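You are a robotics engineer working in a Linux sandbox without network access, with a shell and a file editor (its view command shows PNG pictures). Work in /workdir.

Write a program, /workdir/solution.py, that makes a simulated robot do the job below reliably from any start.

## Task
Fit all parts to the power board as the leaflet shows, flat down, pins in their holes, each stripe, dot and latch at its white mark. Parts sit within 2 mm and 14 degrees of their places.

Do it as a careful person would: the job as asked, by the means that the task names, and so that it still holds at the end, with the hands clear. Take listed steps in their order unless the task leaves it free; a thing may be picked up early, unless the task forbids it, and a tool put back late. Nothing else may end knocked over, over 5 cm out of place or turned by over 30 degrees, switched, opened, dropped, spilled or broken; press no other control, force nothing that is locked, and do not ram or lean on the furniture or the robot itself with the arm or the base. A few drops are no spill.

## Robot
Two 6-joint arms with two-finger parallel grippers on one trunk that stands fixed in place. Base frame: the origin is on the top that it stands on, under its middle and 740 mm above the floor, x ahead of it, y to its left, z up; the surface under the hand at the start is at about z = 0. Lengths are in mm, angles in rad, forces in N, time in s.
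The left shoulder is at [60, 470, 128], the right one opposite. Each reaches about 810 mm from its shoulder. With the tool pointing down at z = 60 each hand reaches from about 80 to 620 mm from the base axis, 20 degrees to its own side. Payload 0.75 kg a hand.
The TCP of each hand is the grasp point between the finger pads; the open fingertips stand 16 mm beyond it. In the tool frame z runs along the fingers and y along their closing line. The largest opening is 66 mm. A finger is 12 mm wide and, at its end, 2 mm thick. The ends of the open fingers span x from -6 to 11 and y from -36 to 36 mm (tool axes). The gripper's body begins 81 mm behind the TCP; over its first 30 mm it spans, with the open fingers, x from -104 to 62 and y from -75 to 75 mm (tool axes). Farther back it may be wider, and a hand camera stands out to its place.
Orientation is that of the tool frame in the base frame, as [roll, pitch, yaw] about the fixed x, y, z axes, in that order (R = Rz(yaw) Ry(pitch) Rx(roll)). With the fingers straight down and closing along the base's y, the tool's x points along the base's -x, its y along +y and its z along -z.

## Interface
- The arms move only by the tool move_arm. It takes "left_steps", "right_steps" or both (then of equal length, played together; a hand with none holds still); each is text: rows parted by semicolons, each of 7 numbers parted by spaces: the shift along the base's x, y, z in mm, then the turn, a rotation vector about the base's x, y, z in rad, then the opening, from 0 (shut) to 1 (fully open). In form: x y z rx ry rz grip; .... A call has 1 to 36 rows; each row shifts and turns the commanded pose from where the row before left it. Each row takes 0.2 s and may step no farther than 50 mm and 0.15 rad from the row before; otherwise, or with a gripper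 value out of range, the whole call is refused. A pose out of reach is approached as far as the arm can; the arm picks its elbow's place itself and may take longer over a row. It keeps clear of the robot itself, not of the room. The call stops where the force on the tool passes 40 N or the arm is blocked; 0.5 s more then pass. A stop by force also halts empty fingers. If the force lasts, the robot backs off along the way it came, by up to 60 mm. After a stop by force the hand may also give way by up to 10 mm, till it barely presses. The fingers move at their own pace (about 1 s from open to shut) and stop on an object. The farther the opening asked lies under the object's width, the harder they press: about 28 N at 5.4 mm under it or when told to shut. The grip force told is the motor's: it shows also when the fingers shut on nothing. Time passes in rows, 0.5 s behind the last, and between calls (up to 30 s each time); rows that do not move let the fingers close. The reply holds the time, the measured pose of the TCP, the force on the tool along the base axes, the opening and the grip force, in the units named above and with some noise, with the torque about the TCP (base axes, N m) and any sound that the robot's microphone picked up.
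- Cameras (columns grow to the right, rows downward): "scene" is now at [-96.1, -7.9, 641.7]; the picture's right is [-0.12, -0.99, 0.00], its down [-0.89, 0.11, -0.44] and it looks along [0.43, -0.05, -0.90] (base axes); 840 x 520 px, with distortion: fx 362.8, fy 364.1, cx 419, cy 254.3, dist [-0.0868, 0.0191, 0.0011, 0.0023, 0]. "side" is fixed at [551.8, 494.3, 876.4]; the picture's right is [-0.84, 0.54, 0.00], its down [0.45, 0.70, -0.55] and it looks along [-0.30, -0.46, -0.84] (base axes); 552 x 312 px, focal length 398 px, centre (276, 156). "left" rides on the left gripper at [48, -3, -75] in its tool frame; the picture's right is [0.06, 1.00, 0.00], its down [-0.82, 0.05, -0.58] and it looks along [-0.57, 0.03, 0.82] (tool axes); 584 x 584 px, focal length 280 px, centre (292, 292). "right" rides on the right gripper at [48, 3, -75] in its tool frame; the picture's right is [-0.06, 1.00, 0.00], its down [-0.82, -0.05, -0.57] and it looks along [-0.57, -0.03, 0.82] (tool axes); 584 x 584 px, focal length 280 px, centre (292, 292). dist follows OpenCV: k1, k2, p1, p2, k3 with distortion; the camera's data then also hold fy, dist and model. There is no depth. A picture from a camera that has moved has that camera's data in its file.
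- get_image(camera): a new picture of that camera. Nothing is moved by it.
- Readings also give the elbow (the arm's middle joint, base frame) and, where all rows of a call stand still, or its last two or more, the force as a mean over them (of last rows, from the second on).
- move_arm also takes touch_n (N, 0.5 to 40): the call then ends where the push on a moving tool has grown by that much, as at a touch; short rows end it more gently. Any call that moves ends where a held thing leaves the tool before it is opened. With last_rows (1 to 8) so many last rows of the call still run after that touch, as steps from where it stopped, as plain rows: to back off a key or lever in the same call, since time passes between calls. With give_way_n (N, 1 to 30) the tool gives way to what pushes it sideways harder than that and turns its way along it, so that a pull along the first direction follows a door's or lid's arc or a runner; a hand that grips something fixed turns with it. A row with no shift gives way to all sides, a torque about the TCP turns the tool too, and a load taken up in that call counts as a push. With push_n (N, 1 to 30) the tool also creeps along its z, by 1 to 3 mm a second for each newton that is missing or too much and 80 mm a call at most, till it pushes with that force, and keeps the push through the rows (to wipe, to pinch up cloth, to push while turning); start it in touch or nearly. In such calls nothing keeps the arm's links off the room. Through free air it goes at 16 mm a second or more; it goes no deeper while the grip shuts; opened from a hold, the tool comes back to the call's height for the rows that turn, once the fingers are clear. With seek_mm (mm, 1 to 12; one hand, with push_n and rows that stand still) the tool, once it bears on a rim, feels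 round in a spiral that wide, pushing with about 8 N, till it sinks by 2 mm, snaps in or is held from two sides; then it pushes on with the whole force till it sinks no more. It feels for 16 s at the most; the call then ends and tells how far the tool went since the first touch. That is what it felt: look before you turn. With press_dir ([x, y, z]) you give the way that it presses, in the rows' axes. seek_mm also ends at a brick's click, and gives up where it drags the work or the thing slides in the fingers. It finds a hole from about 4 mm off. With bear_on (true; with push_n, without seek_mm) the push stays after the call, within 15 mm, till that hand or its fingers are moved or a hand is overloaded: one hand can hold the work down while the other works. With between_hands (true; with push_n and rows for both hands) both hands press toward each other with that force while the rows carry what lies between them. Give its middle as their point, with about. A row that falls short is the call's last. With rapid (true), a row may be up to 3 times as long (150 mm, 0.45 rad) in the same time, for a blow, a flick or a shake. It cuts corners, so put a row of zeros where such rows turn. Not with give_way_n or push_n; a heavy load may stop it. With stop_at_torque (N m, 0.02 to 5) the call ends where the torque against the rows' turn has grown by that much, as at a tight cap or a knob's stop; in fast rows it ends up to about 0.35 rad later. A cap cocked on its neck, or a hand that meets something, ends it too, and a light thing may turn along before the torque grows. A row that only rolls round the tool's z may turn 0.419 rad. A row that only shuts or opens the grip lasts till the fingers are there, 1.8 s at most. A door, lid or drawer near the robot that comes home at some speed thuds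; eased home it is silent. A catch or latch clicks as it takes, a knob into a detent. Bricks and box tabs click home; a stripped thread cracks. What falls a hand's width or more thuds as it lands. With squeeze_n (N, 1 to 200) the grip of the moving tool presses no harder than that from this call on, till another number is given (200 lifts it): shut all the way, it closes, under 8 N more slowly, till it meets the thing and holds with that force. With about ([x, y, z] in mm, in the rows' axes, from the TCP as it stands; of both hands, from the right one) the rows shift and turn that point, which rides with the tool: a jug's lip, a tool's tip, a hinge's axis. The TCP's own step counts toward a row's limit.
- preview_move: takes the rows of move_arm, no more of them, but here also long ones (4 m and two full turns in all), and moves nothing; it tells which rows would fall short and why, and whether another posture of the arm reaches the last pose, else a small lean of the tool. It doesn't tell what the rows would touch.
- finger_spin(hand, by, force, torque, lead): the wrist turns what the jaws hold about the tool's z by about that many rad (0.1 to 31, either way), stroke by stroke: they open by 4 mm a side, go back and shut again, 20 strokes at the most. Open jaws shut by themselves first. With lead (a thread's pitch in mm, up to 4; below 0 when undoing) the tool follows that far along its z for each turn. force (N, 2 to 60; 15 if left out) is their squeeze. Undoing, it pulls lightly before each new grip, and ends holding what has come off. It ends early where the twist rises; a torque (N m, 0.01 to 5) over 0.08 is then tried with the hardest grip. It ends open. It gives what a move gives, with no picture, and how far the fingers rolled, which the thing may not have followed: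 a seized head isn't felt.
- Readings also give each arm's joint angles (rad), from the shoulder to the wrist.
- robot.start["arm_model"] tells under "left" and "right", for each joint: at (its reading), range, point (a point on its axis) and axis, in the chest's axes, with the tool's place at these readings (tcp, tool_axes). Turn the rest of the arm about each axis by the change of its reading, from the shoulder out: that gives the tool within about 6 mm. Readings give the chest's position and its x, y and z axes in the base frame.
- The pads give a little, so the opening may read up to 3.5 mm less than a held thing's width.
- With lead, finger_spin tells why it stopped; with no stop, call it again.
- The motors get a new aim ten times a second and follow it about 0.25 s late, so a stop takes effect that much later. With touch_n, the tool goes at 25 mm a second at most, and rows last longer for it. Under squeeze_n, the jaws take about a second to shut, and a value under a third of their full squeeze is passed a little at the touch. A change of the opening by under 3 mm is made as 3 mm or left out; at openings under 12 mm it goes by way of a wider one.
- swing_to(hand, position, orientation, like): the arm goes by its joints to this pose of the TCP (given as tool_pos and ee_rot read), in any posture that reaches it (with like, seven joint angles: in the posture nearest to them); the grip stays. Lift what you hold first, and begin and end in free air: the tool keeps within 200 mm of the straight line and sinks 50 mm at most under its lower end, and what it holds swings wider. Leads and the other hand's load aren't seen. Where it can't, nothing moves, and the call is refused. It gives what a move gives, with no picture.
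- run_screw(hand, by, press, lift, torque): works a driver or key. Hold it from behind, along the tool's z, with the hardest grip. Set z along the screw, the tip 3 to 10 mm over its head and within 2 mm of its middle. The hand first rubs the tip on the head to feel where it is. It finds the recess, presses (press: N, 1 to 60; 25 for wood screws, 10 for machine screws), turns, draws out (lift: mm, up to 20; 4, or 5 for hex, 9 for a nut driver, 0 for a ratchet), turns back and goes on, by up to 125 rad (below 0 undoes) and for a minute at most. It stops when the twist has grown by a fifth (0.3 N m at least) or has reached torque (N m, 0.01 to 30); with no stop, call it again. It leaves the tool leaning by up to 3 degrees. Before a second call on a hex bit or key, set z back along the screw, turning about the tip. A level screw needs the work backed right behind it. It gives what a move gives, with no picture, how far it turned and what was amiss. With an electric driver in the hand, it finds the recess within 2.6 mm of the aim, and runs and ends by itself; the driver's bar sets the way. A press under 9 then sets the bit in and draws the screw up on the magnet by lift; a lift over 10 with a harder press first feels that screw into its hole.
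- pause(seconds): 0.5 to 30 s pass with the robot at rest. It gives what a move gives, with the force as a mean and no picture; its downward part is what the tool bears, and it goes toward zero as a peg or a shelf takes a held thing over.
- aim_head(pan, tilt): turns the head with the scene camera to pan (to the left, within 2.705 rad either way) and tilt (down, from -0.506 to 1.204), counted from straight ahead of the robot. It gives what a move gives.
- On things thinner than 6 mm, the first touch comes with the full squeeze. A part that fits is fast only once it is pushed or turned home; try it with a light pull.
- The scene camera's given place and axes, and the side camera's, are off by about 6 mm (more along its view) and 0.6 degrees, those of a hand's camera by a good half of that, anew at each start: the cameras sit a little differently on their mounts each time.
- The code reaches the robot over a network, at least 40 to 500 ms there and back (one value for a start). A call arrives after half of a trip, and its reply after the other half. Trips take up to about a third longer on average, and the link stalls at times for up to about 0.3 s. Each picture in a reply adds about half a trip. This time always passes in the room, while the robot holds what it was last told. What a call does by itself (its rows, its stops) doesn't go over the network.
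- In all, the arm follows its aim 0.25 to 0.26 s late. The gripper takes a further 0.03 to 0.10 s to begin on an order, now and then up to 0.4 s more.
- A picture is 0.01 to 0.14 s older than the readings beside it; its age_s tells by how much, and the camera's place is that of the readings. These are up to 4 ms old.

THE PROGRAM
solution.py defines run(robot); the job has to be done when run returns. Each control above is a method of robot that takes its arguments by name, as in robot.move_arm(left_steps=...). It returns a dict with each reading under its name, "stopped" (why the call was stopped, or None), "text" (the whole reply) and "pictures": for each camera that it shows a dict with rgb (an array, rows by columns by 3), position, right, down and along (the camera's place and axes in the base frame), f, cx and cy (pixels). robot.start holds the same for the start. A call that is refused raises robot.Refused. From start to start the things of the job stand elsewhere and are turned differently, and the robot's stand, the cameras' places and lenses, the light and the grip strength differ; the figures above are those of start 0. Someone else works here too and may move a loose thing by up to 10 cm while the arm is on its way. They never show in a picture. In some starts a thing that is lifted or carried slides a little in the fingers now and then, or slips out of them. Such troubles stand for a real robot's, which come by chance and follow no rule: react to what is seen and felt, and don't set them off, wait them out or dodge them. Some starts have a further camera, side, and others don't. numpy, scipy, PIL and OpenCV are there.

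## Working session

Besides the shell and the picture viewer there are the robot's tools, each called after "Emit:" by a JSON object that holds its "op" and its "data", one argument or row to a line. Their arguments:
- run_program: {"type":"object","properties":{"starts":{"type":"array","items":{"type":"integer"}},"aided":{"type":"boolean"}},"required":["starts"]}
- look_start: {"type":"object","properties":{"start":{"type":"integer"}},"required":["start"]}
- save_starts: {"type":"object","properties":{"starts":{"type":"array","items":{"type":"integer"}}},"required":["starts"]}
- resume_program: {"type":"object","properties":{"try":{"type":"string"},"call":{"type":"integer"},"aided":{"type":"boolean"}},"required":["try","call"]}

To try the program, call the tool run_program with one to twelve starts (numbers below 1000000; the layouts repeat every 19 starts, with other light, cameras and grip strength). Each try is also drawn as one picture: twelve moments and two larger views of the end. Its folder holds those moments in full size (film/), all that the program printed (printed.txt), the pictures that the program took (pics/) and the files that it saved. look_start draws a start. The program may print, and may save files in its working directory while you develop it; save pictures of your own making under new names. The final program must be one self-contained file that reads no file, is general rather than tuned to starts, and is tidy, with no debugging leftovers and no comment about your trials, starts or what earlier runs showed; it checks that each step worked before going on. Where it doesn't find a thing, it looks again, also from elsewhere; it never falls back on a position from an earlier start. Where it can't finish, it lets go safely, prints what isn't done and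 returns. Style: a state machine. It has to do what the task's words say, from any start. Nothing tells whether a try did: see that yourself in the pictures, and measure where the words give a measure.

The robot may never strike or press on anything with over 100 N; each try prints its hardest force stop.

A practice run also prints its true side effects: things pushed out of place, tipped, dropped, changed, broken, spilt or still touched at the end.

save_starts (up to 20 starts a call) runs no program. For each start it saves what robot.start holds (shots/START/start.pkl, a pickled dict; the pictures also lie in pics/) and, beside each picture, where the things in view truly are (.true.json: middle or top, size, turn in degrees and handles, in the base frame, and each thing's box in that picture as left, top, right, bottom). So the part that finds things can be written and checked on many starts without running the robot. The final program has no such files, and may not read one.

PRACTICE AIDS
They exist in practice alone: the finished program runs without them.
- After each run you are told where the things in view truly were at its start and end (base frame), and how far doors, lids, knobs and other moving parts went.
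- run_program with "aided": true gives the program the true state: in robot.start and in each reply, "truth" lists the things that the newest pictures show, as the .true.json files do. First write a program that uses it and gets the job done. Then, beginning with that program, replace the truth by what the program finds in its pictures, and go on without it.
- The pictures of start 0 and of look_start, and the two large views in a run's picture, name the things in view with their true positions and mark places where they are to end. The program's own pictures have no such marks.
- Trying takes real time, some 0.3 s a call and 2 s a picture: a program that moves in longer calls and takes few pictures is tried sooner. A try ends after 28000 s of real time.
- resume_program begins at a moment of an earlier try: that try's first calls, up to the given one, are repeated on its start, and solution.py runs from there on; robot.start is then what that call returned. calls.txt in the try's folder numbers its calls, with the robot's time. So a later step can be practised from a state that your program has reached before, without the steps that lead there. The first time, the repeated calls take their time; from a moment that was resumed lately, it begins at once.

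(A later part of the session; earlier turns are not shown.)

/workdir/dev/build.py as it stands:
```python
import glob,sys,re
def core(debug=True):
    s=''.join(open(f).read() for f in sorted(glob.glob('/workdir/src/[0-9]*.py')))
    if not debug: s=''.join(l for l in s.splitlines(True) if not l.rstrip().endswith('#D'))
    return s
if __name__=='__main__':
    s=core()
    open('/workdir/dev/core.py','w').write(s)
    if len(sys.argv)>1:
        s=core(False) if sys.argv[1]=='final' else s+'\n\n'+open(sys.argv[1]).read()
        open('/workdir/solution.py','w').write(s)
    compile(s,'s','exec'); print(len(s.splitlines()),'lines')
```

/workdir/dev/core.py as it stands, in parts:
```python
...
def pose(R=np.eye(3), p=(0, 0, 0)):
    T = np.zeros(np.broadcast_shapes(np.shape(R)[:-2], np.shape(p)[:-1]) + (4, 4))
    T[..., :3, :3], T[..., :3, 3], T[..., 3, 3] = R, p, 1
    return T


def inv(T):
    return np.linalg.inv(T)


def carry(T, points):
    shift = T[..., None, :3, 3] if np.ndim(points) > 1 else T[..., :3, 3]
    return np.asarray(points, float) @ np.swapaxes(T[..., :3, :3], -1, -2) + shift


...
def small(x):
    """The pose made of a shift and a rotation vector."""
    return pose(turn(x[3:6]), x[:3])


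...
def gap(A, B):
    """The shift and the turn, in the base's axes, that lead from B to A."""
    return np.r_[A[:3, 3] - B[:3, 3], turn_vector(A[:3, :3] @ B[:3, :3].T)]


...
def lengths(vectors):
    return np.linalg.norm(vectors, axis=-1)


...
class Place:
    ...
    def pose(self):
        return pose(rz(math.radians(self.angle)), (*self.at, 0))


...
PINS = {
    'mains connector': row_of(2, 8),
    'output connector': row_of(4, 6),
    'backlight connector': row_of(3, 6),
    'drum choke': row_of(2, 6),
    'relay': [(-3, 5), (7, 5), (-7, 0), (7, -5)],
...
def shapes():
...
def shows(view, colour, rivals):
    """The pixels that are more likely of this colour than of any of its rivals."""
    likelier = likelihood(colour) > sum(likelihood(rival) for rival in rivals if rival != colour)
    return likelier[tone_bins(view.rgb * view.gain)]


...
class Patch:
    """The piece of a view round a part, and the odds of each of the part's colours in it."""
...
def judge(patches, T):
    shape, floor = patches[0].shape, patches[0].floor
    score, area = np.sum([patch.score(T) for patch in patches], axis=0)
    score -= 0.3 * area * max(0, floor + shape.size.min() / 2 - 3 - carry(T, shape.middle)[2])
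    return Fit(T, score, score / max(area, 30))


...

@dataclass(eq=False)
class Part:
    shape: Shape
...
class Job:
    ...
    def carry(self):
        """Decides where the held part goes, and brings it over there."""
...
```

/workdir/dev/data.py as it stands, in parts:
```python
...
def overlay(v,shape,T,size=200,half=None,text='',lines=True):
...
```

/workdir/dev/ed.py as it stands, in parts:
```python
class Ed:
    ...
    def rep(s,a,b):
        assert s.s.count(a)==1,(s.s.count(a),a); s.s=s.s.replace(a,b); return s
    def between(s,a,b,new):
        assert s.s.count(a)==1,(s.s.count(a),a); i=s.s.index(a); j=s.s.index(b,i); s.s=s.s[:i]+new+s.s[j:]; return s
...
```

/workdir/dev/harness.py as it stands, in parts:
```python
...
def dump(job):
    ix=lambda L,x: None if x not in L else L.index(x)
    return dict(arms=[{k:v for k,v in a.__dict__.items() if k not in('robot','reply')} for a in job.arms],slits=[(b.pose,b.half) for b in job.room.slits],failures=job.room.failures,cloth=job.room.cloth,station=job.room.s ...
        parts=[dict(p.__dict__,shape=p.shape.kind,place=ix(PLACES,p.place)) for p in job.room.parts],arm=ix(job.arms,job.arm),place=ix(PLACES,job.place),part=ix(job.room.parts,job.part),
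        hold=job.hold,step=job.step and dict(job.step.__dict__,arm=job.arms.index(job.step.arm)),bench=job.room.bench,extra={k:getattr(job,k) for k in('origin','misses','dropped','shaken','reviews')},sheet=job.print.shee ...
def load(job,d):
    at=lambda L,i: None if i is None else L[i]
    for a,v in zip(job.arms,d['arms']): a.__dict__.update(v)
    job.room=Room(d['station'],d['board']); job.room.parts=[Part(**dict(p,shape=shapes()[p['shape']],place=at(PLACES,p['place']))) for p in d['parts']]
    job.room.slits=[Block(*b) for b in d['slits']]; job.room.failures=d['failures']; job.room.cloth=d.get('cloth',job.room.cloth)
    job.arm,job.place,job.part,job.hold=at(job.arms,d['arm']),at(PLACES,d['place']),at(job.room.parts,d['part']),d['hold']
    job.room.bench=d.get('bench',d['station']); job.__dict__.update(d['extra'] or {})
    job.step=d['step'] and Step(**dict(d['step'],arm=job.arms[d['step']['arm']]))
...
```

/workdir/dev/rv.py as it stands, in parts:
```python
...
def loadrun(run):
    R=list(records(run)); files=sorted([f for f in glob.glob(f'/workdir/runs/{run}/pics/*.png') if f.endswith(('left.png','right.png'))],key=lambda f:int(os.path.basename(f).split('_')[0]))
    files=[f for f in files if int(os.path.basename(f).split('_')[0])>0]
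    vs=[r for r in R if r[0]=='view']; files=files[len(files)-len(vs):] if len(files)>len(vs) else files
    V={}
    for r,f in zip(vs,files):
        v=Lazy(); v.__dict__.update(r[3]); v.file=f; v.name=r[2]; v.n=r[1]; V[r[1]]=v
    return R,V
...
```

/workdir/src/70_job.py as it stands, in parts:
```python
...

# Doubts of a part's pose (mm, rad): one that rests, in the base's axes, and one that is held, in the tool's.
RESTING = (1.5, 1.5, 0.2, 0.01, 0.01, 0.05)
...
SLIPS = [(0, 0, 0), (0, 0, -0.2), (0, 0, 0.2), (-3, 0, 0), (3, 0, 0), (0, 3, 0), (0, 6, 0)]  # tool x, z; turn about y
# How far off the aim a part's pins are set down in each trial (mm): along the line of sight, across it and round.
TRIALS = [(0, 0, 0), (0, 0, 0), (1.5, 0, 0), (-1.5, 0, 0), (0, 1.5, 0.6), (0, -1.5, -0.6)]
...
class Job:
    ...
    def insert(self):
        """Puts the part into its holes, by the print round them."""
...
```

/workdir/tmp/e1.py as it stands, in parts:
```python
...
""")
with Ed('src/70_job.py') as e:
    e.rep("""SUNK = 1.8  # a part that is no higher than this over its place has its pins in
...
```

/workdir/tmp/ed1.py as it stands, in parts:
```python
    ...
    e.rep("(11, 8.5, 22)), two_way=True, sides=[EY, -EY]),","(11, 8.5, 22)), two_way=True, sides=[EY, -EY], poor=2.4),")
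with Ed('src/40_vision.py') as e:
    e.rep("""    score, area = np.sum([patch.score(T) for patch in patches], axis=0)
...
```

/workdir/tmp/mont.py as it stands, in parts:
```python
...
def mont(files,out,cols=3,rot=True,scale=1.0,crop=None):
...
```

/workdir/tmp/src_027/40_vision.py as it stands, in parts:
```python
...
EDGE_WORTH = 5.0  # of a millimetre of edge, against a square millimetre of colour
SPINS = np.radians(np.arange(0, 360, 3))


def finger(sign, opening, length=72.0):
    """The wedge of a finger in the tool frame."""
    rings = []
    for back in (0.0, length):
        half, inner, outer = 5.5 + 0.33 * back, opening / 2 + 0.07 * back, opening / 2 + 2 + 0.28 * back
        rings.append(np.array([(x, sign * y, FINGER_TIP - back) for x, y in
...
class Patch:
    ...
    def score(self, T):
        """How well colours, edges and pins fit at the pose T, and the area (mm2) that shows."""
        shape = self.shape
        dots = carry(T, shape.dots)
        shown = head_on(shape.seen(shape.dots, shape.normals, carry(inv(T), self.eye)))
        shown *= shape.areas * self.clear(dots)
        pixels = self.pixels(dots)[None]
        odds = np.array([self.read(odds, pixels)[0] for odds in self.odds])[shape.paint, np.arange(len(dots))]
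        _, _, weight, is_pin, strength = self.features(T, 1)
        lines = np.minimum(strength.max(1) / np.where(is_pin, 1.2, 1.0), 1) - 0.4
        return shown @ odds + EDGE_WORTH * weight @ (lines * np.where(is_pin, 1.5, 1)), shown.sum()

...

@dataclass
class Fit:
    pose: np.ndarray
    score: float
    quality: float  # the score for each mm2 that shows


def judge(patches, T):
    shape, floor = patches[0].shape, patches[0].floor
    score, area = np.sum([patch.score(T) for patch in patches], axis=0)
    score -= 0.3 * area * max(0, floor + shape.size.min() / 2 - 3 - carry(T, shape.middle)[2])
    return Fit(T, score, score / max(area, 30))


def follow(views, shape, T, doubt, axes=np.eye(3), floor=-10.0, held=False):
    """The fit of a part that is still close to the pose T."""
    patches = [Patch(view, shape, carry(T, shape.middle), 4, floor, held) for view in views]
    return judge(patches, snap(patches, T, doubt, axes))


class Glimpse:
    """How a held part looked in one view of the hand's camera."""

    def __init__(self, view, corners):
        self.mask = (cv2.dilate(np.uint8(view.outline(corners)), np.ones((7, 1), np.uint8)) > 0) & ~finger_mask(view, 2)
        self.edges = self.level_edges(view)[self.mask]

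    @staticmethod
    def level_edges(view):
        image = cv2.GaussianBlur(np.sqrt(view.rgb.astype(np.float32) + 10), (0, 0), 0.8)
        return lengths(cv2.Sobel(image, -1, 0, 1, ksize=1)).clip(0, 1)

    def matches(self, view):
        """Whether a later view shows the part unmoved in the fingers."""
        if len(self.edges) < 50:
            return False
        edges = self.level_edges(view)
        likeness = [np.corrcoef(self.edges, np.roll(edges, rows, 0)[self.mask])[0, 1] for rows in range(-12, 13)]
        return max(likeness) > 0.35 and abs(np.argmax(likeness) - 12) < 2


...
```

```bash
cd /workdir/dev; export PYTHONPATH=.:$PYTHONPATH; cat > ../tmp/s4.py <<'E'
from rv import *
out=sum((pickle.load(open(f'/workdir/tmp/s3_{k}.pkl','rb')) for k in (0,1)),[])
def move(o,T):
    s=shapes()[o['kind']]; m=pose(p=s.middle); return np.kron(np.eye(2),o['tool'][:3,:3].T)@gap(T@m,o['T']@m)*[1,1,1,57,57,57]
if __name__=='__main__':
  for then in ('trial failed','in after',' down'):
    print('==',then)
    for o in out:
      if o['taken'] and o['then']==then and (then!=' down' or shapes()[o['kind']].round):
        T,b=max(o['others'],key=lambda t:t[1][0]+t[1][2]); a=o['fit']; s=shapes()[o['kind']]
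        tips=np.array([(x,y,-4) for x,y in PINS[s.kind]]); d=lengths(carry(T,tips)-carry(o['T'],tips)).mean()
        print(o['run'][1:3],o['run'][-2:],o['n'],o['kind'][:9],o['state'][:4],move(o,T)[[0,2,4]].round(),'tip %.1f'%d,'col %.0f>%.0f area %.0f>%.0f edge %.0f>%.0f per %.2f>%.2f'%(a[0],b[0],a[1],b[1],a[2],b[2],a[2]/a[3],b[2]/b[3]))
E
python3 ../tmp/s4.py
```

```text
== trial failed
26 52 1126 small cap lift [-2.  2. -7.] tip 4.3 col 95>131 area 171>152 edge 303>280 per 2.96>2.86
26 52 1756 bulk capa stan [-2.  3. -1.] tip 3.8 col 838>1063 area 495>505 edge 245>528 per 1.16>2.61
26 54 965 small cap lift [-2.  1. -8.] tip 4.1 col 22>62 area 174>152 edge 290>277 per 2.93>2.87
26 56 212 backlight lift [ 1. -2. -2.] tip 1.9 col 871>902 area 302>302 edge 317>402 per 2.32>2.84
27 59 740 small cap lift [-2.  2. -5.] tip 4.2 col 160>210 area 171>157 edge 304>282 per 2.92>2.85
27 62 992 small cap lift [ 0. -1. -1.] tip 1.2 col 230>232 area 180>178 edge 279>291 per 2.72>2.79
27 66 391 drum chok lift [ 2. -0.  8.] tip 3.5 col 171>204 area 172>171 edge 71>250 per 0.97>2.97
27 77 281 drum chok lift [-1.  5.  6.] tip 3.6 col 134>152 area 173>172 edge 202>240 per 2.92>3.14
27 77 333 drum chok lift [ 1. -1.  3.] tip 2.1 col 130>162 area 177>175 edge 91>186 per 1.54>2.97
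27 77 927 small tra lift [0. 4. 4.] tip 4.4 col 462>740 area 311>323 edge 289>598 per 1.33>2.78
27 77 1516 small cap lift [-1. -1. -2.] tip 2.2 col 70>146 area 167>162 edge 252>287 per 2.55>2.90
26 53 897 small cap lift [-2.  1. -7.] tip 4.2 col 99>143 area 177>158 edge 280>261 per 2.86>2.77
26 53 1394 heat sink lift [ 2. -1.  9.] tip 5.9 col 470>612 area 478>542 edge 425>645 per 1.74>2.54
26 55 756 small cap lift [1. 4. 6.] tip 5.0 col 97>258 area 156>170 edge 229>314 per 2.05>2.64
26 57 156 output co lift [-1.  1. 10.] tip 0.3 col 517>579 area 326>319 edge 476>549 per 2.49>2.96
26 60 367 drum chok lift [-1.  2.  2.] tip 2.2 col 204>211 area 172>172 edge 180>252 per 2.65>3.15
26 60 503 drum chok stan [-1. -0.  5.] tip 0.9 col 9>60 area 171>172 edge 177>177 per 2.38>2.27
26 60 567 drum chok lift [-1.  3. 10.] tip 1.6 col 170>195 area 175>171 edge 203>263 per 2.92>3.36
26 65 1157 small cap lift [-1.  0. -2.] tip 1.6 col 80>93 area 182>175 edge 297>315 per 2.65>2.89
27 67 426 drum chok lift [ -4.   1. -23.] tip 8.4 col 57>108 area 142>115 edge 163>128 per 2.89>2.95
27 67 962 small cap lift [-1.  1.  1.] tip 1.2 col 133>136 area 173>176 edge 323>317 per 2.87>2.86
27 69 355 backlight lift [ 0. -2.  2.] tip 2.0 col 608>638 area 213>216 edge 363>429 per 2.52>2.93
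27 69 1501 heat sink lift [-1. -1.  1.] tip 1.5 col 15>145 area 482>494 edge 409>652 per 1.66>2.61
27 69 1676 heat sink lift [ 0. -2. -3.] tip 2.7 col 433>490 area 477>457 edge 506>689 per 1.96>2.74
27 71 406 drum chok lift [ 1. -1. -7.] tip 1.3 col -79>-56 area 175>158 edge 161>167 per 2.64>2.84
27 71 965 small cap lift [ -3.   2. -10.] tip 5.6 col 75>160 area 177>150 edge 328>297 per 2.92>2.82
27 71 1382 small cap lift [-2.  1. -7.] tip 3.7 col 117>177 area 173>155 edge 284>260 per 2.83>2.66
27 71 1777 small cap lift [-2.  2. -4.] tip 3.6 col 233>262 area 177>163 edge 283>264 per 2.77>2.73
27 79 405 drum chok stan [-3. -0.  5.] tip 2.8 col -30>87 area 169>168 edge 5>101 per 0.07>1.43
== in after
25 42 1257 small cap stan [-0.  6. -1.] tip 6.0 col 67>218 area 153>159 edge 254>273 per 2.50>2.82
25 44 904 small cap lift [-2.  1. -6.] tip 4.0 col 145>218 area 177>159 edge 289>269 per 2.85>2.74
25 44 1283 small cap stan [-2. -1.  3.] tip 2.1 col 402>535 area 223>224 edge 263>417 per 1.90>2.85
25 46 1465 small cap stan [-3.  0.  9.] tip 1.3 col 117>215 area 237>228 edge 158>264 per 1.59>2.61
26 50 1426 heat sink stan [-6.  7.  1.] tip 9.2 col 328>722 area 421>390 edge 401>889 per 1.21>2.94
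26 52 1365 small cap lift [-1. -1. -1.] tip 1.6 col -0>68 area 150>149 edge 246>328 per 2.15>2.86
26 54 736 small tra lift [-1. -3. -0.] tip 3.1 col 162>413 area 392>399 edge 377>766 per 1.40>2.73
26 56 1291 bulk capa lift [-2.  2. -3.] tip 4.1 col 1102>1200 area 548>534 edge 572>518 per 2.76>2.60
26 63 83 mains con lift [ 1. -1. -7.] tip 0.4 col 583>615 area 206>220 edge 233>336 per 1.90>2.80
27 59 573 large tra lift [-2. -2.  2.] tip 2.5 col 1356>1606 area 815>843 edge 436>1025 per 1.16>2.68
27 62 155 mains con lift [ 2. -2.  7.] tip 3.5 col 579>665 area 208>232 edge 240>326 per 1.92>2.49
27 66 568 film capa lift [-1.  1. -1.] tip 1.3 col 612>630 area 326>333 edge 292>285 per 3.00>3.00
27 68 535 relay reco [0. 2. 4.] tip 2.1 col 622>783 area 330>346 edge 247>350 per 2.07>2.97
27 70 1121 small tra lift [-3. -3.  0.] tip 4.3 col 112>638 area 372>384 edge 236>604 per 1.02>2.62
27 77 187 backlight lift [-2. -0. -2.] tip 2.8 col 312>614 area 229>231 edge 26>393 per 0.17>2.72
27 77 1631 small cap lift [-2.  0. -4.] tip 3.3 col 29>127 area 170>164 edge 204>310 per 1.84>2.75
27 77 1934 heat sink lift [ 1. -2.  1.] tip 2.6 col 620>606 area 462>466 edge 606>860 per 2.48>2.59
25 45 971 small cap lift [-1. -0.  6.] tip 1.4 col 485>537 area 225>226 edge 290>441 per 2.43>3.27
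25 47 389 drum chok lift [-0.  0.  0.] tip 0.3 col 181>184 area 176>176 edge 216>225 per 3.05>3.07
26 51 544 film capa lift [-1. -1.  1.] tip 1.6 col 808>870 area 287>291 edge 176>273 per 1.94>2.99
26 51 848 small cap lift [-0.  3.  4.] tip 2.8 col 231>302 area 166>177 edge 246>281 per 2.47>2.88
26 51 935 small cap lift [-1.  7. -1.] tip 6.7 col 21>211 area 170>163 edge 160>271 per 1.50>2.91
26 51 1285 bulk capa stan [1. 5. 1.] tip 4.8 col 807>941 area 704>709 edge 179>484 per 0.91>2.61
26 53 182 output co stan [ 1. -0. -5.] tip 0.7 col 317>515 area 271>291 edge 331>497 per 1.95>2.91
26 53 304 backlight lift [ 0. -2.  3.] tip 1.8 col 684>758 area 251>268 edge 280>414 per 1.94>2.82
26 55 1149 bulk capa inse [-1.  3.  1.] tip 3.4 col 688>843 area 499>508 edge 389>501 per 1.89>2.51
26 55 1447 drum chok lift [-1.  6. 12.] tip 4.0 col 112>155 area 177>171 edge 172>191 per 2.78>2.65
26 57 256 output co stan [-1. -2. -5.] tip 1.8 col 5>153 area 321>326 edge 315>611 per 1.68>3.17
26 57 1459 mains con lift [ 2. -2.  5.] tip 3.3 col -4>16 area 216>233 edge 279>353 per 2.29>2.76
26 60 1207 small cap lift [0. 6. 0.] tip 6.1 col -54>147 area 174>172 edge 115>266 per 1.18>2.92
26 60 1358 small cap lift [ 1. -2.  2.] tip 1.7 col 202>224 area 157>151 edge 305>313 per 2.90>2.92
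26 60 1389 small cap lift [-2.  2. -4.] tip 3.9 col 246>262 area 180>166 edge 282>269 per 2.90>2.90
26 65 1486 heat sink lift [-0.  0. -0.] tip 1.0 col 167>176 area 479>478 edge 685>868 per 2.81>2.83
27 61 1002 small cap lift [ 1. -1.  4.] tip 2.4 col 534>537 area 224>225 edge 337>409 per 3.10>3.21
27 64 111 mains con lift [ 1. -1. -4.] tip 1.7 col 77>92 area 173>184 edge 244>380 per 1.97>2.88
27 64 1113 small cap lift [-1. -1. -2.] tip 2.1 col -25>62 area 180>178 edge 186>317 per 1.66>2.82
27 69 324 backlight lift [-1. -0. -1.] tip 1.3 col 367>439 area 197>197 edge 358>415 per 2.48>2.89
27 69 1040 small cap lift [-1. -0.  0.] tip 1.2 col 56>149 area 145>144 edge 234>296 per 2.17>2.77
27 71 268 backlight lift [ 0.  1. -6.] tip 1.7 col 787>867 area 272>292 edge 256>373 per 1.70>2.59
27 71 1349 small cap lift [1. 1. 7.] tip 1.7 col 475>487 area 223>225 edge 311>390 per 2.79>3.07
27 79 1024 small cap lift [-1.  6. -1.] tip 5.9 col 114>257 area 180>174 edge 173>274 per 1.74>2.91
27 79 1420 small cap reco [ 1.  1. -1.] tip 1.6 col -16>61 area 186>180 edge 259>293 per 2.62>2.90
==  down
25 40 350 drum chok lift [ 1.  6. -1.] tip 6.8 col -32>137 area 164>172 edge -17>192 per -0.34>3.22
25 46 1044 small cap lift [ -2.  -1. -10.] tip 3.5 col 240>466 area 227>227 edge 127>329 per 1.27>3.33
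26 50 894 small cap lift [ -0.  -2. -11.] tip 2.2 col 443>442 area 203>207 edge 151>231 per 1.86>2.78
26 58 1266 small cap lift [ 1.  0. -7.] tip 2.4 col 174>205 area 227>237 edge 260>354 per 2.33>3.07
26 58 1553 small cap lift [-2.  5. -4.] tip 5.4 col 342>414 area 215>213 edge 137>156 per 1.70>2.01
27 62 352 drum chok lift [ 0. -1. 14.] tip 1.2 col 127>113 area 172>172 edge 205>273 per 2.56>3.38
27 66 941 small cap lift [-1.  1. -6.] tip 0.9 col 502>520 area 223>225 edge 379>438 per 2.57>2.83
27 66 1038 bulk capa lift [-1. -3. -5.] tip 0.8 col 643>747 area 723>739 edge 279>539 per 1.59>2.97
27 70 323 drum chok reco [1. 6. 5.] tip 7.6 col 86>192 area 171>172 edge -42>54 per -0.54>0.74
27 70 325 drum chok set_ [ 5. -1.  9.] tip 4.9 col -180>24 area 173>177 edge -78>-0 per -1.03>-0.00
27 70 327 drum chok set_ [ 3. -3.  8.] tip 3.6 col 184>266 area 177>184 edge -37>1 per -0.52>0.02
27 70 532 drum chok reco [ -8.  -5. -12.] tip 10.7 col -158>14 area 182>192 edge -29>-27 per -0.42>-0.42
27 70 616 drum chok lift [-1.  5.  7.] tip 3.9 col 142>152 area 173>172 edge 206>245 per 2.68>3.09
27 70 642 drum chok lift [-1.  3.  8.] tip 1.8 col 169>200 area 173>171 edge 212>222 per 3.16>3.21
27 70 705 drum chok reco [ 3. -2.  8.] tip 4.9 col -132>-144 area 173>171 edge 118>270 per 1.54>3.16
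27 77 307 drum chok reco [0. 1. 4.] tip 0.9 col -101>-105 area 172>172 edge 278>294 per 3.35>3.43
27 77 423 drum chok reco [-2. -1.  8.] tip 1.6 col -196>-149 area 192>180 edge 107>207 per 1.69>3.05
25 45 1146 small cap lift [ 2. -1.  5.] tip 2.8 col 376>486 area 228>227 edge 321>446 per 2.57>2.94
26 51 312 drum chok lift [-1.  0.  4.] tip 1.7 col 146>206 area 172>172 edge 190>250 per 2.38>3.16
26 53 837 small cap lift [0. 0. 1.] tip 0.8 col 408>426 area 227>227 edge 328>372 per 2.20>2.50
26 55 985 small cap lift [ -4.  -1. -22.] tip 4.4 col -36>299 area 226>227 edge 77>276 per 0.84>2.90
26 55 1085 bulk capa lift [ 0. -2. -5.] tip 0.9 col 1259>1319 area 720>708 edge 582>706 per 2.65>3.11
26 55 1392 drum chok lift [-2.  2. -2.] tip 3.3 col 58>109 area 119>121 edge 126>149 per 2.40>2.86
26 57 962 small cap lift [ 1. -2. 22.] tip 2.2 col 321>300 area 227>226 edge 209>313 per 2.10>3.08
26 65 907 small cap lift [ -2.   1. -12.] tip 2.2 col 221>320 area 217>208 edge -33>99 per -0.50>1.61
26 65 935 small cap lift [-0.  2.  9.] tip 1.1 col 532>560 area 223>223 edge 259>311 per 3.00>2.95
26 65 1204 small cap lift [ 4. -0. -0.] tip 3.6 col 218>386 area 223>223 edge 83>293 per 0.84>2.89
27 61 364 drum chok lift [ 4. -0.  8.] tip 5.6 col 44>154 area 172>172 edge -11>273 per -0.16>3.40
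27 61 1067 small cap lift [-1.  0.  8.] tip 1.0 col 491>502 area 228>228 edge 247>323 per 2.49>3.27
27 64 865 small cap lift [-0. -2. -2.] tip 1.3 col 534>591 area 227>227 edge 334>366 per 2.80>3.03
27 69 433 drum chok lift [-1.  5.  0.] tip 5.5 col 116>157 area 162>163 edge 27>80 per 0.49>1.66
27 69 1106 small cap lift [-1.  4.  2.] tip 4.8 col 433>509 area 219>220 edge 95>165 per 1.41>1.90
27 71 1591 small cap reco [ 3. -1. 24.] tip 9.5 col 285>536 area 152>220 edge 166>295 per 1.65>2.69
27 71 1650 small cap lift [-1. -1. -5.] tip 2.0 col 424>412 area 223>224 edge 251>326 per 2.27>2.79
```

```bash
cd /workdir/dev; export PYTHONPATH=.:$PYTHONPATH:../tmp; cat > ../tmp/s5.py <<'E'
from s4 import *
import collections
tab=collections.defaultdict(lambda:[0,0])
for o in out:
    if o['taken'] or o['then'] not in('in after','trial failed'): continue
    s=shapes()[o['kind']]; a=o['fit']
    T,b=max(o['others'],key=lambda t:t[1][0]+t[1][2]); tips=np.array([(x,y,-4) for x,y in PINS[s.kind]]); d=lengths(carry(T,tips)-carry(o['T'],tips)).mean()
    g=b[2]/b[3]-a[2]/a[3]
    key=(o['state'][:4]=='lift',int(np.digitize(g,[0,.15,.3,.5])),int(np.digitize(d,[1,2])))
    tab[key][o['then']=='trial failed']+=1
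    if g>.4 and d>1.5: print(o['run'][1:3],o['run'][-2:],o['n'],o['kind'][:9],o['state'][:4],move(o,T)[[0,2,4]].round(),'tip %.1f'%d,'col %.0f>%.0f area %.0f>%.0f edge %.0f>%.0f per %.2f>%.2f'%(a[0],b[0],a[1],b[1],a[2],b[2],a[2]/a[3],b[2]/b[3]),o['then'])
for k in sorted(tab): print(k,tab[k])
E
python3 ../tmp/s5.py
```

```text
25 40 157 output co lift [ 0. -2. 10.] tip 2.8 col 590>602 area 255>265 edge 334>422 per 2.00>2.57 in after
25 40 236 backlight lift [ 1. -2. -1.] tip 1.9 col 785>796 area 264>266 edge 386>444 per 2.70>3.11 in after
25 42 110 mains con lift [ 0.  0. 10.] tip 1.9 col 582>564 area 195>189 edge 336>431 per 2.28>2.87 in after
25 42 203 output co lift [ 1. -2. -4.] tip 2.1 col 1071>1054 area 390>391 edge 381>472 per 2.28>2.74 in after
25 44 709 film capa lift [-2.  5.  1.] tip 4.9 col 751>835 area 288>294 edge 250>275 per 2.52>2.97 in after
25 44 1212 small cap lift [-1. -3.  1.] tip 2.7 col 169>201 area 176>182 edge 149>299 per 1.19>2.31 in after
25 44 1272 small cap stan [-1.  0. 11.] tip 2.5 col 375>474 area 222>223 edge 258>350 per 2.19>3.30 in after
26 58 801 drum chok lift [ 0. -2. -5.] tip 2.4 col -96>-74 area 148>136 edge 110>161 per 2.11>2.98 in after
26 58 2033 heat sink lift [ 0. -3.  3.] tip 3.1 col 536>578 area 504>535 edge 552>698 per 2.21>2.70 in after
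27 66 413 drum chok stan [-2. -0.  5.] tip 2.2 col -262>-219 area 171>171 edge 29>267 per 0.41>3.47 in after
27 70 353 drum chok lift [ 3. -1. 23.] tip 7.5 col 267>249 area 181>171 edge 33>103 per 0.48>1.24 trial failed
27 70 362 drum chok stan [ 2. -0. 16.] tip 5.1 col -236>-229 area 181>170 edge 51>153 per 0.75>1.82 trial failed
27 70 430 drum chok stan [ 4.  0. 10.] tip 5.9 col -204>-190 area 181>171 edge -30>68 per -0.45>1.03 trial failed
27 70 446 drum chok reco [ 5.  0. 15.] tip 7.8 col -268>-248 area 181>170 edge -41>90 per -0.58>1.25 trial failed
27 70 679 drum chok stan [ -3.  -2. -14.] tip 4.8 col -41>-8 area 173>183 edge 88>113 per 1.22>1.98 trial failed
27 70 681 drum chok stan [-0.  5.  9.] tip 3.5 col -82>-91 area 173>172 edge 165>253 per 2.23>3.06 trial failed
27 70 688 drum chok stan [ -3.  -2. -13.] tip 5.1 col -92>-20 area 173>182 edge 76>139 per 1.07>2.30 trial failed
27 70 690 drum chok stan [ -4.  -0. -14.] tip 6.6 col -64>-7 area 173>184 edge 68>147 per 0.95>2.21 trial failed
27 70 692 drum chok stan [ 2. -1.  0.] tip 2.1 col -109>-113 area 173>173 edge 147>235 per 2.03>3.08 trial failed
27 77 344 drum chok stan [ 0. -0. -9.] tip 1.6 col -294>-283 area 176>186 edge 92>137 per 1.41>2.36 trial failed
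27 77 404 drum chok stan [-2.  0. -2.] tip 2.2 col -124>-81 area 192>193 edge 128>151 per 2.02>2.42 trial failed
27 77 1332 small cap reco [ -3.   2. -17.] tip 5.6 col 262>374 area 148>200 edge 235>310 per 2.44>2.95 trial failed
25 41 241 backlight lift [ 0. -2.  2.] tip 1.9 col 899>888 area 301>297 edge 315>401 per 2.29>2.84 in after
25 45 281 backlight lift [ 1. -2.  2.] tip 2.7 col 792>786 area 270>264 edge 320>472 per 2.16>3.10 in after
25 49 229 backlight lift [ 0. -2.  0.] tip 1.7 col 875>907 area 303>303 edge 298>402 per 2.16>2.83 in after
26 53 613 film capa stan [-3. -0.  6.] tip 2.1 col -643>-377 area 508>497 edge 112>158 per 1.04>1.46 in after
26 53 616 film capa stan [-2. -2.  4.] tip 2.7 col -1517>-1476 area 506>494 edge -13>96 per -0.13>0.89 in after
26 53 707 film capa stan [ -5.  -1. -14.] tip 7.4 col -1415>-1302 area 496>520 edge 30>112 per 0.25>1.17 in after
26 53 1534 heat sink lift [0. 5. 1.] tip 4.6 col -458>-325 area 492>490 edge 317>610 per 1.22>2.44 trial failed
26 53 1573 heat sink inse [ 5. -2.  6.] tip 7.0 col -416>-449 area 494>513 edge 433>743 per 1.73>2.84 trial failed
26 60 1762 heat sink inse [1. 1. 0.] tip 1.7 col -587>-546 area 516>512 edge 430>710 per 1.63>2.71 in after
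27 69 1575 heat sink reco [ 3. -3.  4.] tip 4.9 col -34>-67 area 438>477 edge 397>570 per 1.64>2.22 trial failed
27 69 1645 heat sink reco [ 4. -3. 12.] tip 8.9 col -48>-191 area 433>507 edge 407>651 per 1.68>2.51 in after
27 71 1451 small cap reco [ 3. -1. 19.] tip 7.7 col 79>59 area 155>212 edge 178>271 per 1.77>2.58 trial failed
27 71 1520 small cap reco [ 3.  0. 20.] tip 8.4 col 163>262 area 154>212 edge 159>235 per 1.59>2.20 trial failed
27 79 388 drum chok stan [-3.  0.  5.] tip 2.3 col -120>-17 area 170>168 edge -30>152 per -0.43>2.15 trial failed
27 79 488 drum chok stan [-2.  0. -5.] tip 3.3 col -8>32 area 166>168 edge 52>85 per 0.72>1.28 trial failed
(False, 0, 0) [2, 0]
(False, 0, 1) [2, 1]
(False, 0, 2) [2, 7]
(False, 1, 0) [4, 2]
(False, 1, 1) [3, 6]
(False, 1, 2) [4, 3]
(False, 2, 1) [2, 0]
(False, 2, 2) [2, 3]
(False, 3, 2) [3, 2]
(False, 4, 0) [2, 0]
(False, 4, 1) [1, 2]
(False, 4, 2) [5, 15]
(True, 0, 0) [161, 22]
(True, 0, 1) [89, 8]
(True, 0, 2) [51, 3]
(True, 1, 0) [214, 15]
(True, 1, 1) [149, 10]
(True, 1, 2) [59, 7]
(True, 2, 0) [2, 0]
(True, 2, 1) [21, 5]
(True, 2, 2) [17, 2]
(True, 3, 0) [2, 0]
(True, 3, 1) [9, 1]
(True, 3, 2) [9, 2]
(True, 4, 1) [5, 0]
(True, 4, 2) [4, 2]
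```

```bash
cd /workdir; python3 - <<'E'
import sys; sys.path.insert(0,'dev')
from ed import Ed
with Ed('src/40_vision.py') as e:
    e.rep('''        """How well colours, edges and pins fit at the pose T, and the area (mm2) that shows."""''','''        """How well the colours fit at the pose T and the area that shows; the same of the edges and pins."""''')
    e.rep('''        return shown @ odds + EDGE_WORTH * weight @ (lines * np.where(is_pin, 1.5, 1)), shown.sum()''','''        return shown @ odds, shown.sum(), EDGE_WORTH * weight @ (lines * np.where(is_pin, 1.5, 1)), weight.sum()''')
    e.rep('''    quality: float  # the score for each mm2 that shows
''','''    quality: float  # the score for each mm2 that shows
    edges: float  # the edges' part of the score, which no mirrored colour misleads
    sharpness: float  # that part for each mm of edge
''')
    e.rep('''    score, area = np.sum([patch.score(T) for patch in patches], axis=0)
    score -= 0.3 * area * max(0, floor + shape.size.min() / 2 - 3 - carry(T, shape.middle)[2])
    return Fit(T, score, score / max(area, 30))''','''    colours, area, edges, length = np.sum([patch.score(T) for patch in patches], axis=0)
    score = colours + edges - 0.3 * area * max(0, floor + shape.size.min() / 2 - 3 - carry(T, shape.middle)[2])
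    return Fit(T, score, score / max(area, 30), edges, edges / max(length, 20))''')
    e.rep('''class Glimpse:
''','''def slipped(view, shape, fit):
    """The best fit of a held part that may have slid or swivelled between the fingers."""
    for _ in range(3):
        tool, hold = view.tool, inv(view.tool) @ fit.pose
        fits = [follow([view], shape, tool @ small((x, 0, z, 0, angle, 0)) @ hold, SLIPPED, tool[:3, :3], held=True)
                for x, z, angle in SLIPS]
        fit = max([fit] + fits, key=lambda fit: fit.score + 2 * fit.edges)
        if fit.sharpness > 2.5 or fit not in fits:
            break
    return fit


class Glimpse:
''')
    e.rep('''@dataclass
class Fit:''','''@dataclass(eq=False)
class Fit:''')
    e.rep('''SPINS = np.radians(np.arange(0, 360, 3))
''','''SPINS = np.radians(np.arange(0, 360, 3))
# Doubts of a part's pose (mm, rad): one that rests, in the base's axes, and one that is held, in the tool's.
RESTING = (1.5, 1.5, 0.2, 0.01, 0.01, 0.05)
SEATED = (0.8, 0.8, 0.15, 0.005, 0.005, 0.02)
GRIPPED = (0.4, 1.0, 0.4, 0.02, 0.04, 0.02)
SLIPPED = (3.0, 1.0, 3.0, 0.05, 0.3, 0.05)
SLIPS = [(0, 0, 0), (0, 0, -0.2), (0, 0, 0.2), (-3, 0, 0), (3, 0, 0), (0, 3, 0), (0, 6, 0)]  # tool x, z; turn about y
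''')
with Ed('src/70_job.py') as e:
    e.between("# Doubts of a part's pose","# How far off the aim","")
E
grep -n "\.score(\|Fit(" src/*.py; sed -n 1,12p src/70_job.py; cat dev/ed.py; cat dev/data.py | head -20
```

```text
src/40_vision.py:228:    colours, area, edges, length = np.sum([patch.score(T) for patch in patches], axis=0)
src/40_vision.py:230:    return Fit(T, score, score / max(area, 30), edges, edges / max(length, 20))


# ---------------------------------------------------------------- the job

# How far off the aim a part's pins are set down in each trial (mm): along the line of sight, across it and round.
TRIALS = [(0, 0, 0), (0, 0, 0), (1.5, 0, 0), (-1.5, 0, 0), (0, 1.5, 0.6), (0, -1.5, -0.6)]
BLIND_TRIALS = [(0, 0, 0), (0, 0, 0), (0, 0, 1.3), (0, 0, -1.3), (1.5, 0, 0.6), (-1.5, 0, -0.6)]  # with no mark to go by
SURVEY_SPOTS = [(120, 60), (130, 230), (120, 360), (-20, 370), (-160, 330), (-200, 200), (-190, 60)]


class Job:
    """The state machine. Each state is a method that does one step, checks it and gives the next state."""
class Ed:
    def __init__(s,p): s.p='/workdir/'+p; s.s=open(s.p).read()
    def rep(s,a,b):
        assert s.s.count(a)==1,(s.s.count(a),a); s.s=s.s.replace(a,b); return s
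    def between(s,a,b,new):
        assert s.s.count(a)==1,(s.s.count(a),a); i=s.s.index(a); j=s.s.index(b,i); s.s=s.s[:i]+new+s.s[j:]; return s
    def __enter__(s): return s
    def __exit__(s,t,v,tb):
        if t is None: open(s.p,'w').write(s.s)
from core import *
import pickle,time,json,glob,os,sys
sys.path.insert(0,'/workdir/tmp'); from mont import mont
np.set_printoptions(precision=2,suppress=True,linewidth=190)
class Fake:
    def __init__(s,st): s.start=st
def load007(s):
    f=f'/workdir/tmp/cal007_{s}.pkl'
    st=pickle.load(open(f'/workdir/shots/{s}/start.pkl','rb')); arms={h:Arm(Fake(st),h) for h in SIDES}
    L=pickle.load(open(f'/workdir/runs/007_start{s}/log.pkl','rb'))
    D=pickle.load(open('/workdir/tmp/reg.pkl','rb')); V=D['007',s]+D.get(('004',s),[])
    board=V[0]['B']; Bt=board.copy()
    S=[(arms[d['h']],inverse(SIDES[d['h']],d['told']@inv(camera_mount(SIDES[d['h']]))),inv(d['B'])@d['cam']) for d in V]
    board,m=calibrate(list(arms.values()),S,board)
    views=[]
    for i,e in enumerate(L):
        if e[0]!='pic': continue
        v=View(e[2]); v.tag=e[4]; v.name=e[1]; v.i=i; v.truth=e[5]
        if e[1] in SIDES:
            a=arms[e[1]]; v.q=inverse(a.side,v.told@inv(camera_mount(a.side))); v.tool=a.tool_at(v.q); v.pose=v.tool@a.mount; v.opening=e[3][e[1]+'_opening']
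```

```bash
cd /workdir/dev; export PYTHONPATH=.:$PYTHONPATH:../tmp; python3 build.py; cat > ../tmp/s6.py <<'E'
from s4 import *
res=[]; last=None
for o in sorted(out,key=lambda o:(o['run'],o['n'])):
    a=o['fit']
    if a[2]/max(a[3],20)>2.45: continue
    if o['run']!=last: R,V=loadrun(o['run']); last=o['run']
    s=shapes()[o['kind']]; v=V[o['n']]
    fit=judge([Patch(v,s,carry(o['T'],s.middle),4,held=True)],o['T']); new=slipped(v,s,fit)
    res.append(dict(o,f=fit.__dict__,new=new.__dict__,ims=[overlay(v,s,T,150,s.radius+5,text=t,lines=1) for T,t in((fit.pose,'%s %d %.1f'%(o['run'][-2:],o['n'],fit.sharpness)),(new.pose,'%.1f q%.1f>%.1f'%(new.sharpness,fit.quality,new.quality)))]))
pickle.dump(res,open('/workdir/tmp/s6.pkl','wb')); print(len(res))
sel=[r for r in res if r['new']['sharpness']>r['f']['sharpness']+.35 and r['kind']=='drum choke']
print(len(sel)); mont([i for r in sel[:40] for i in r['ims']],'/workdir/tmp/a.png',10,False)
E
time python3 ../tmp/s6.py
```

```text
2595 lines
211
40
real	1m17.140s
user	1m5.413s
sys	0m2.380s
```

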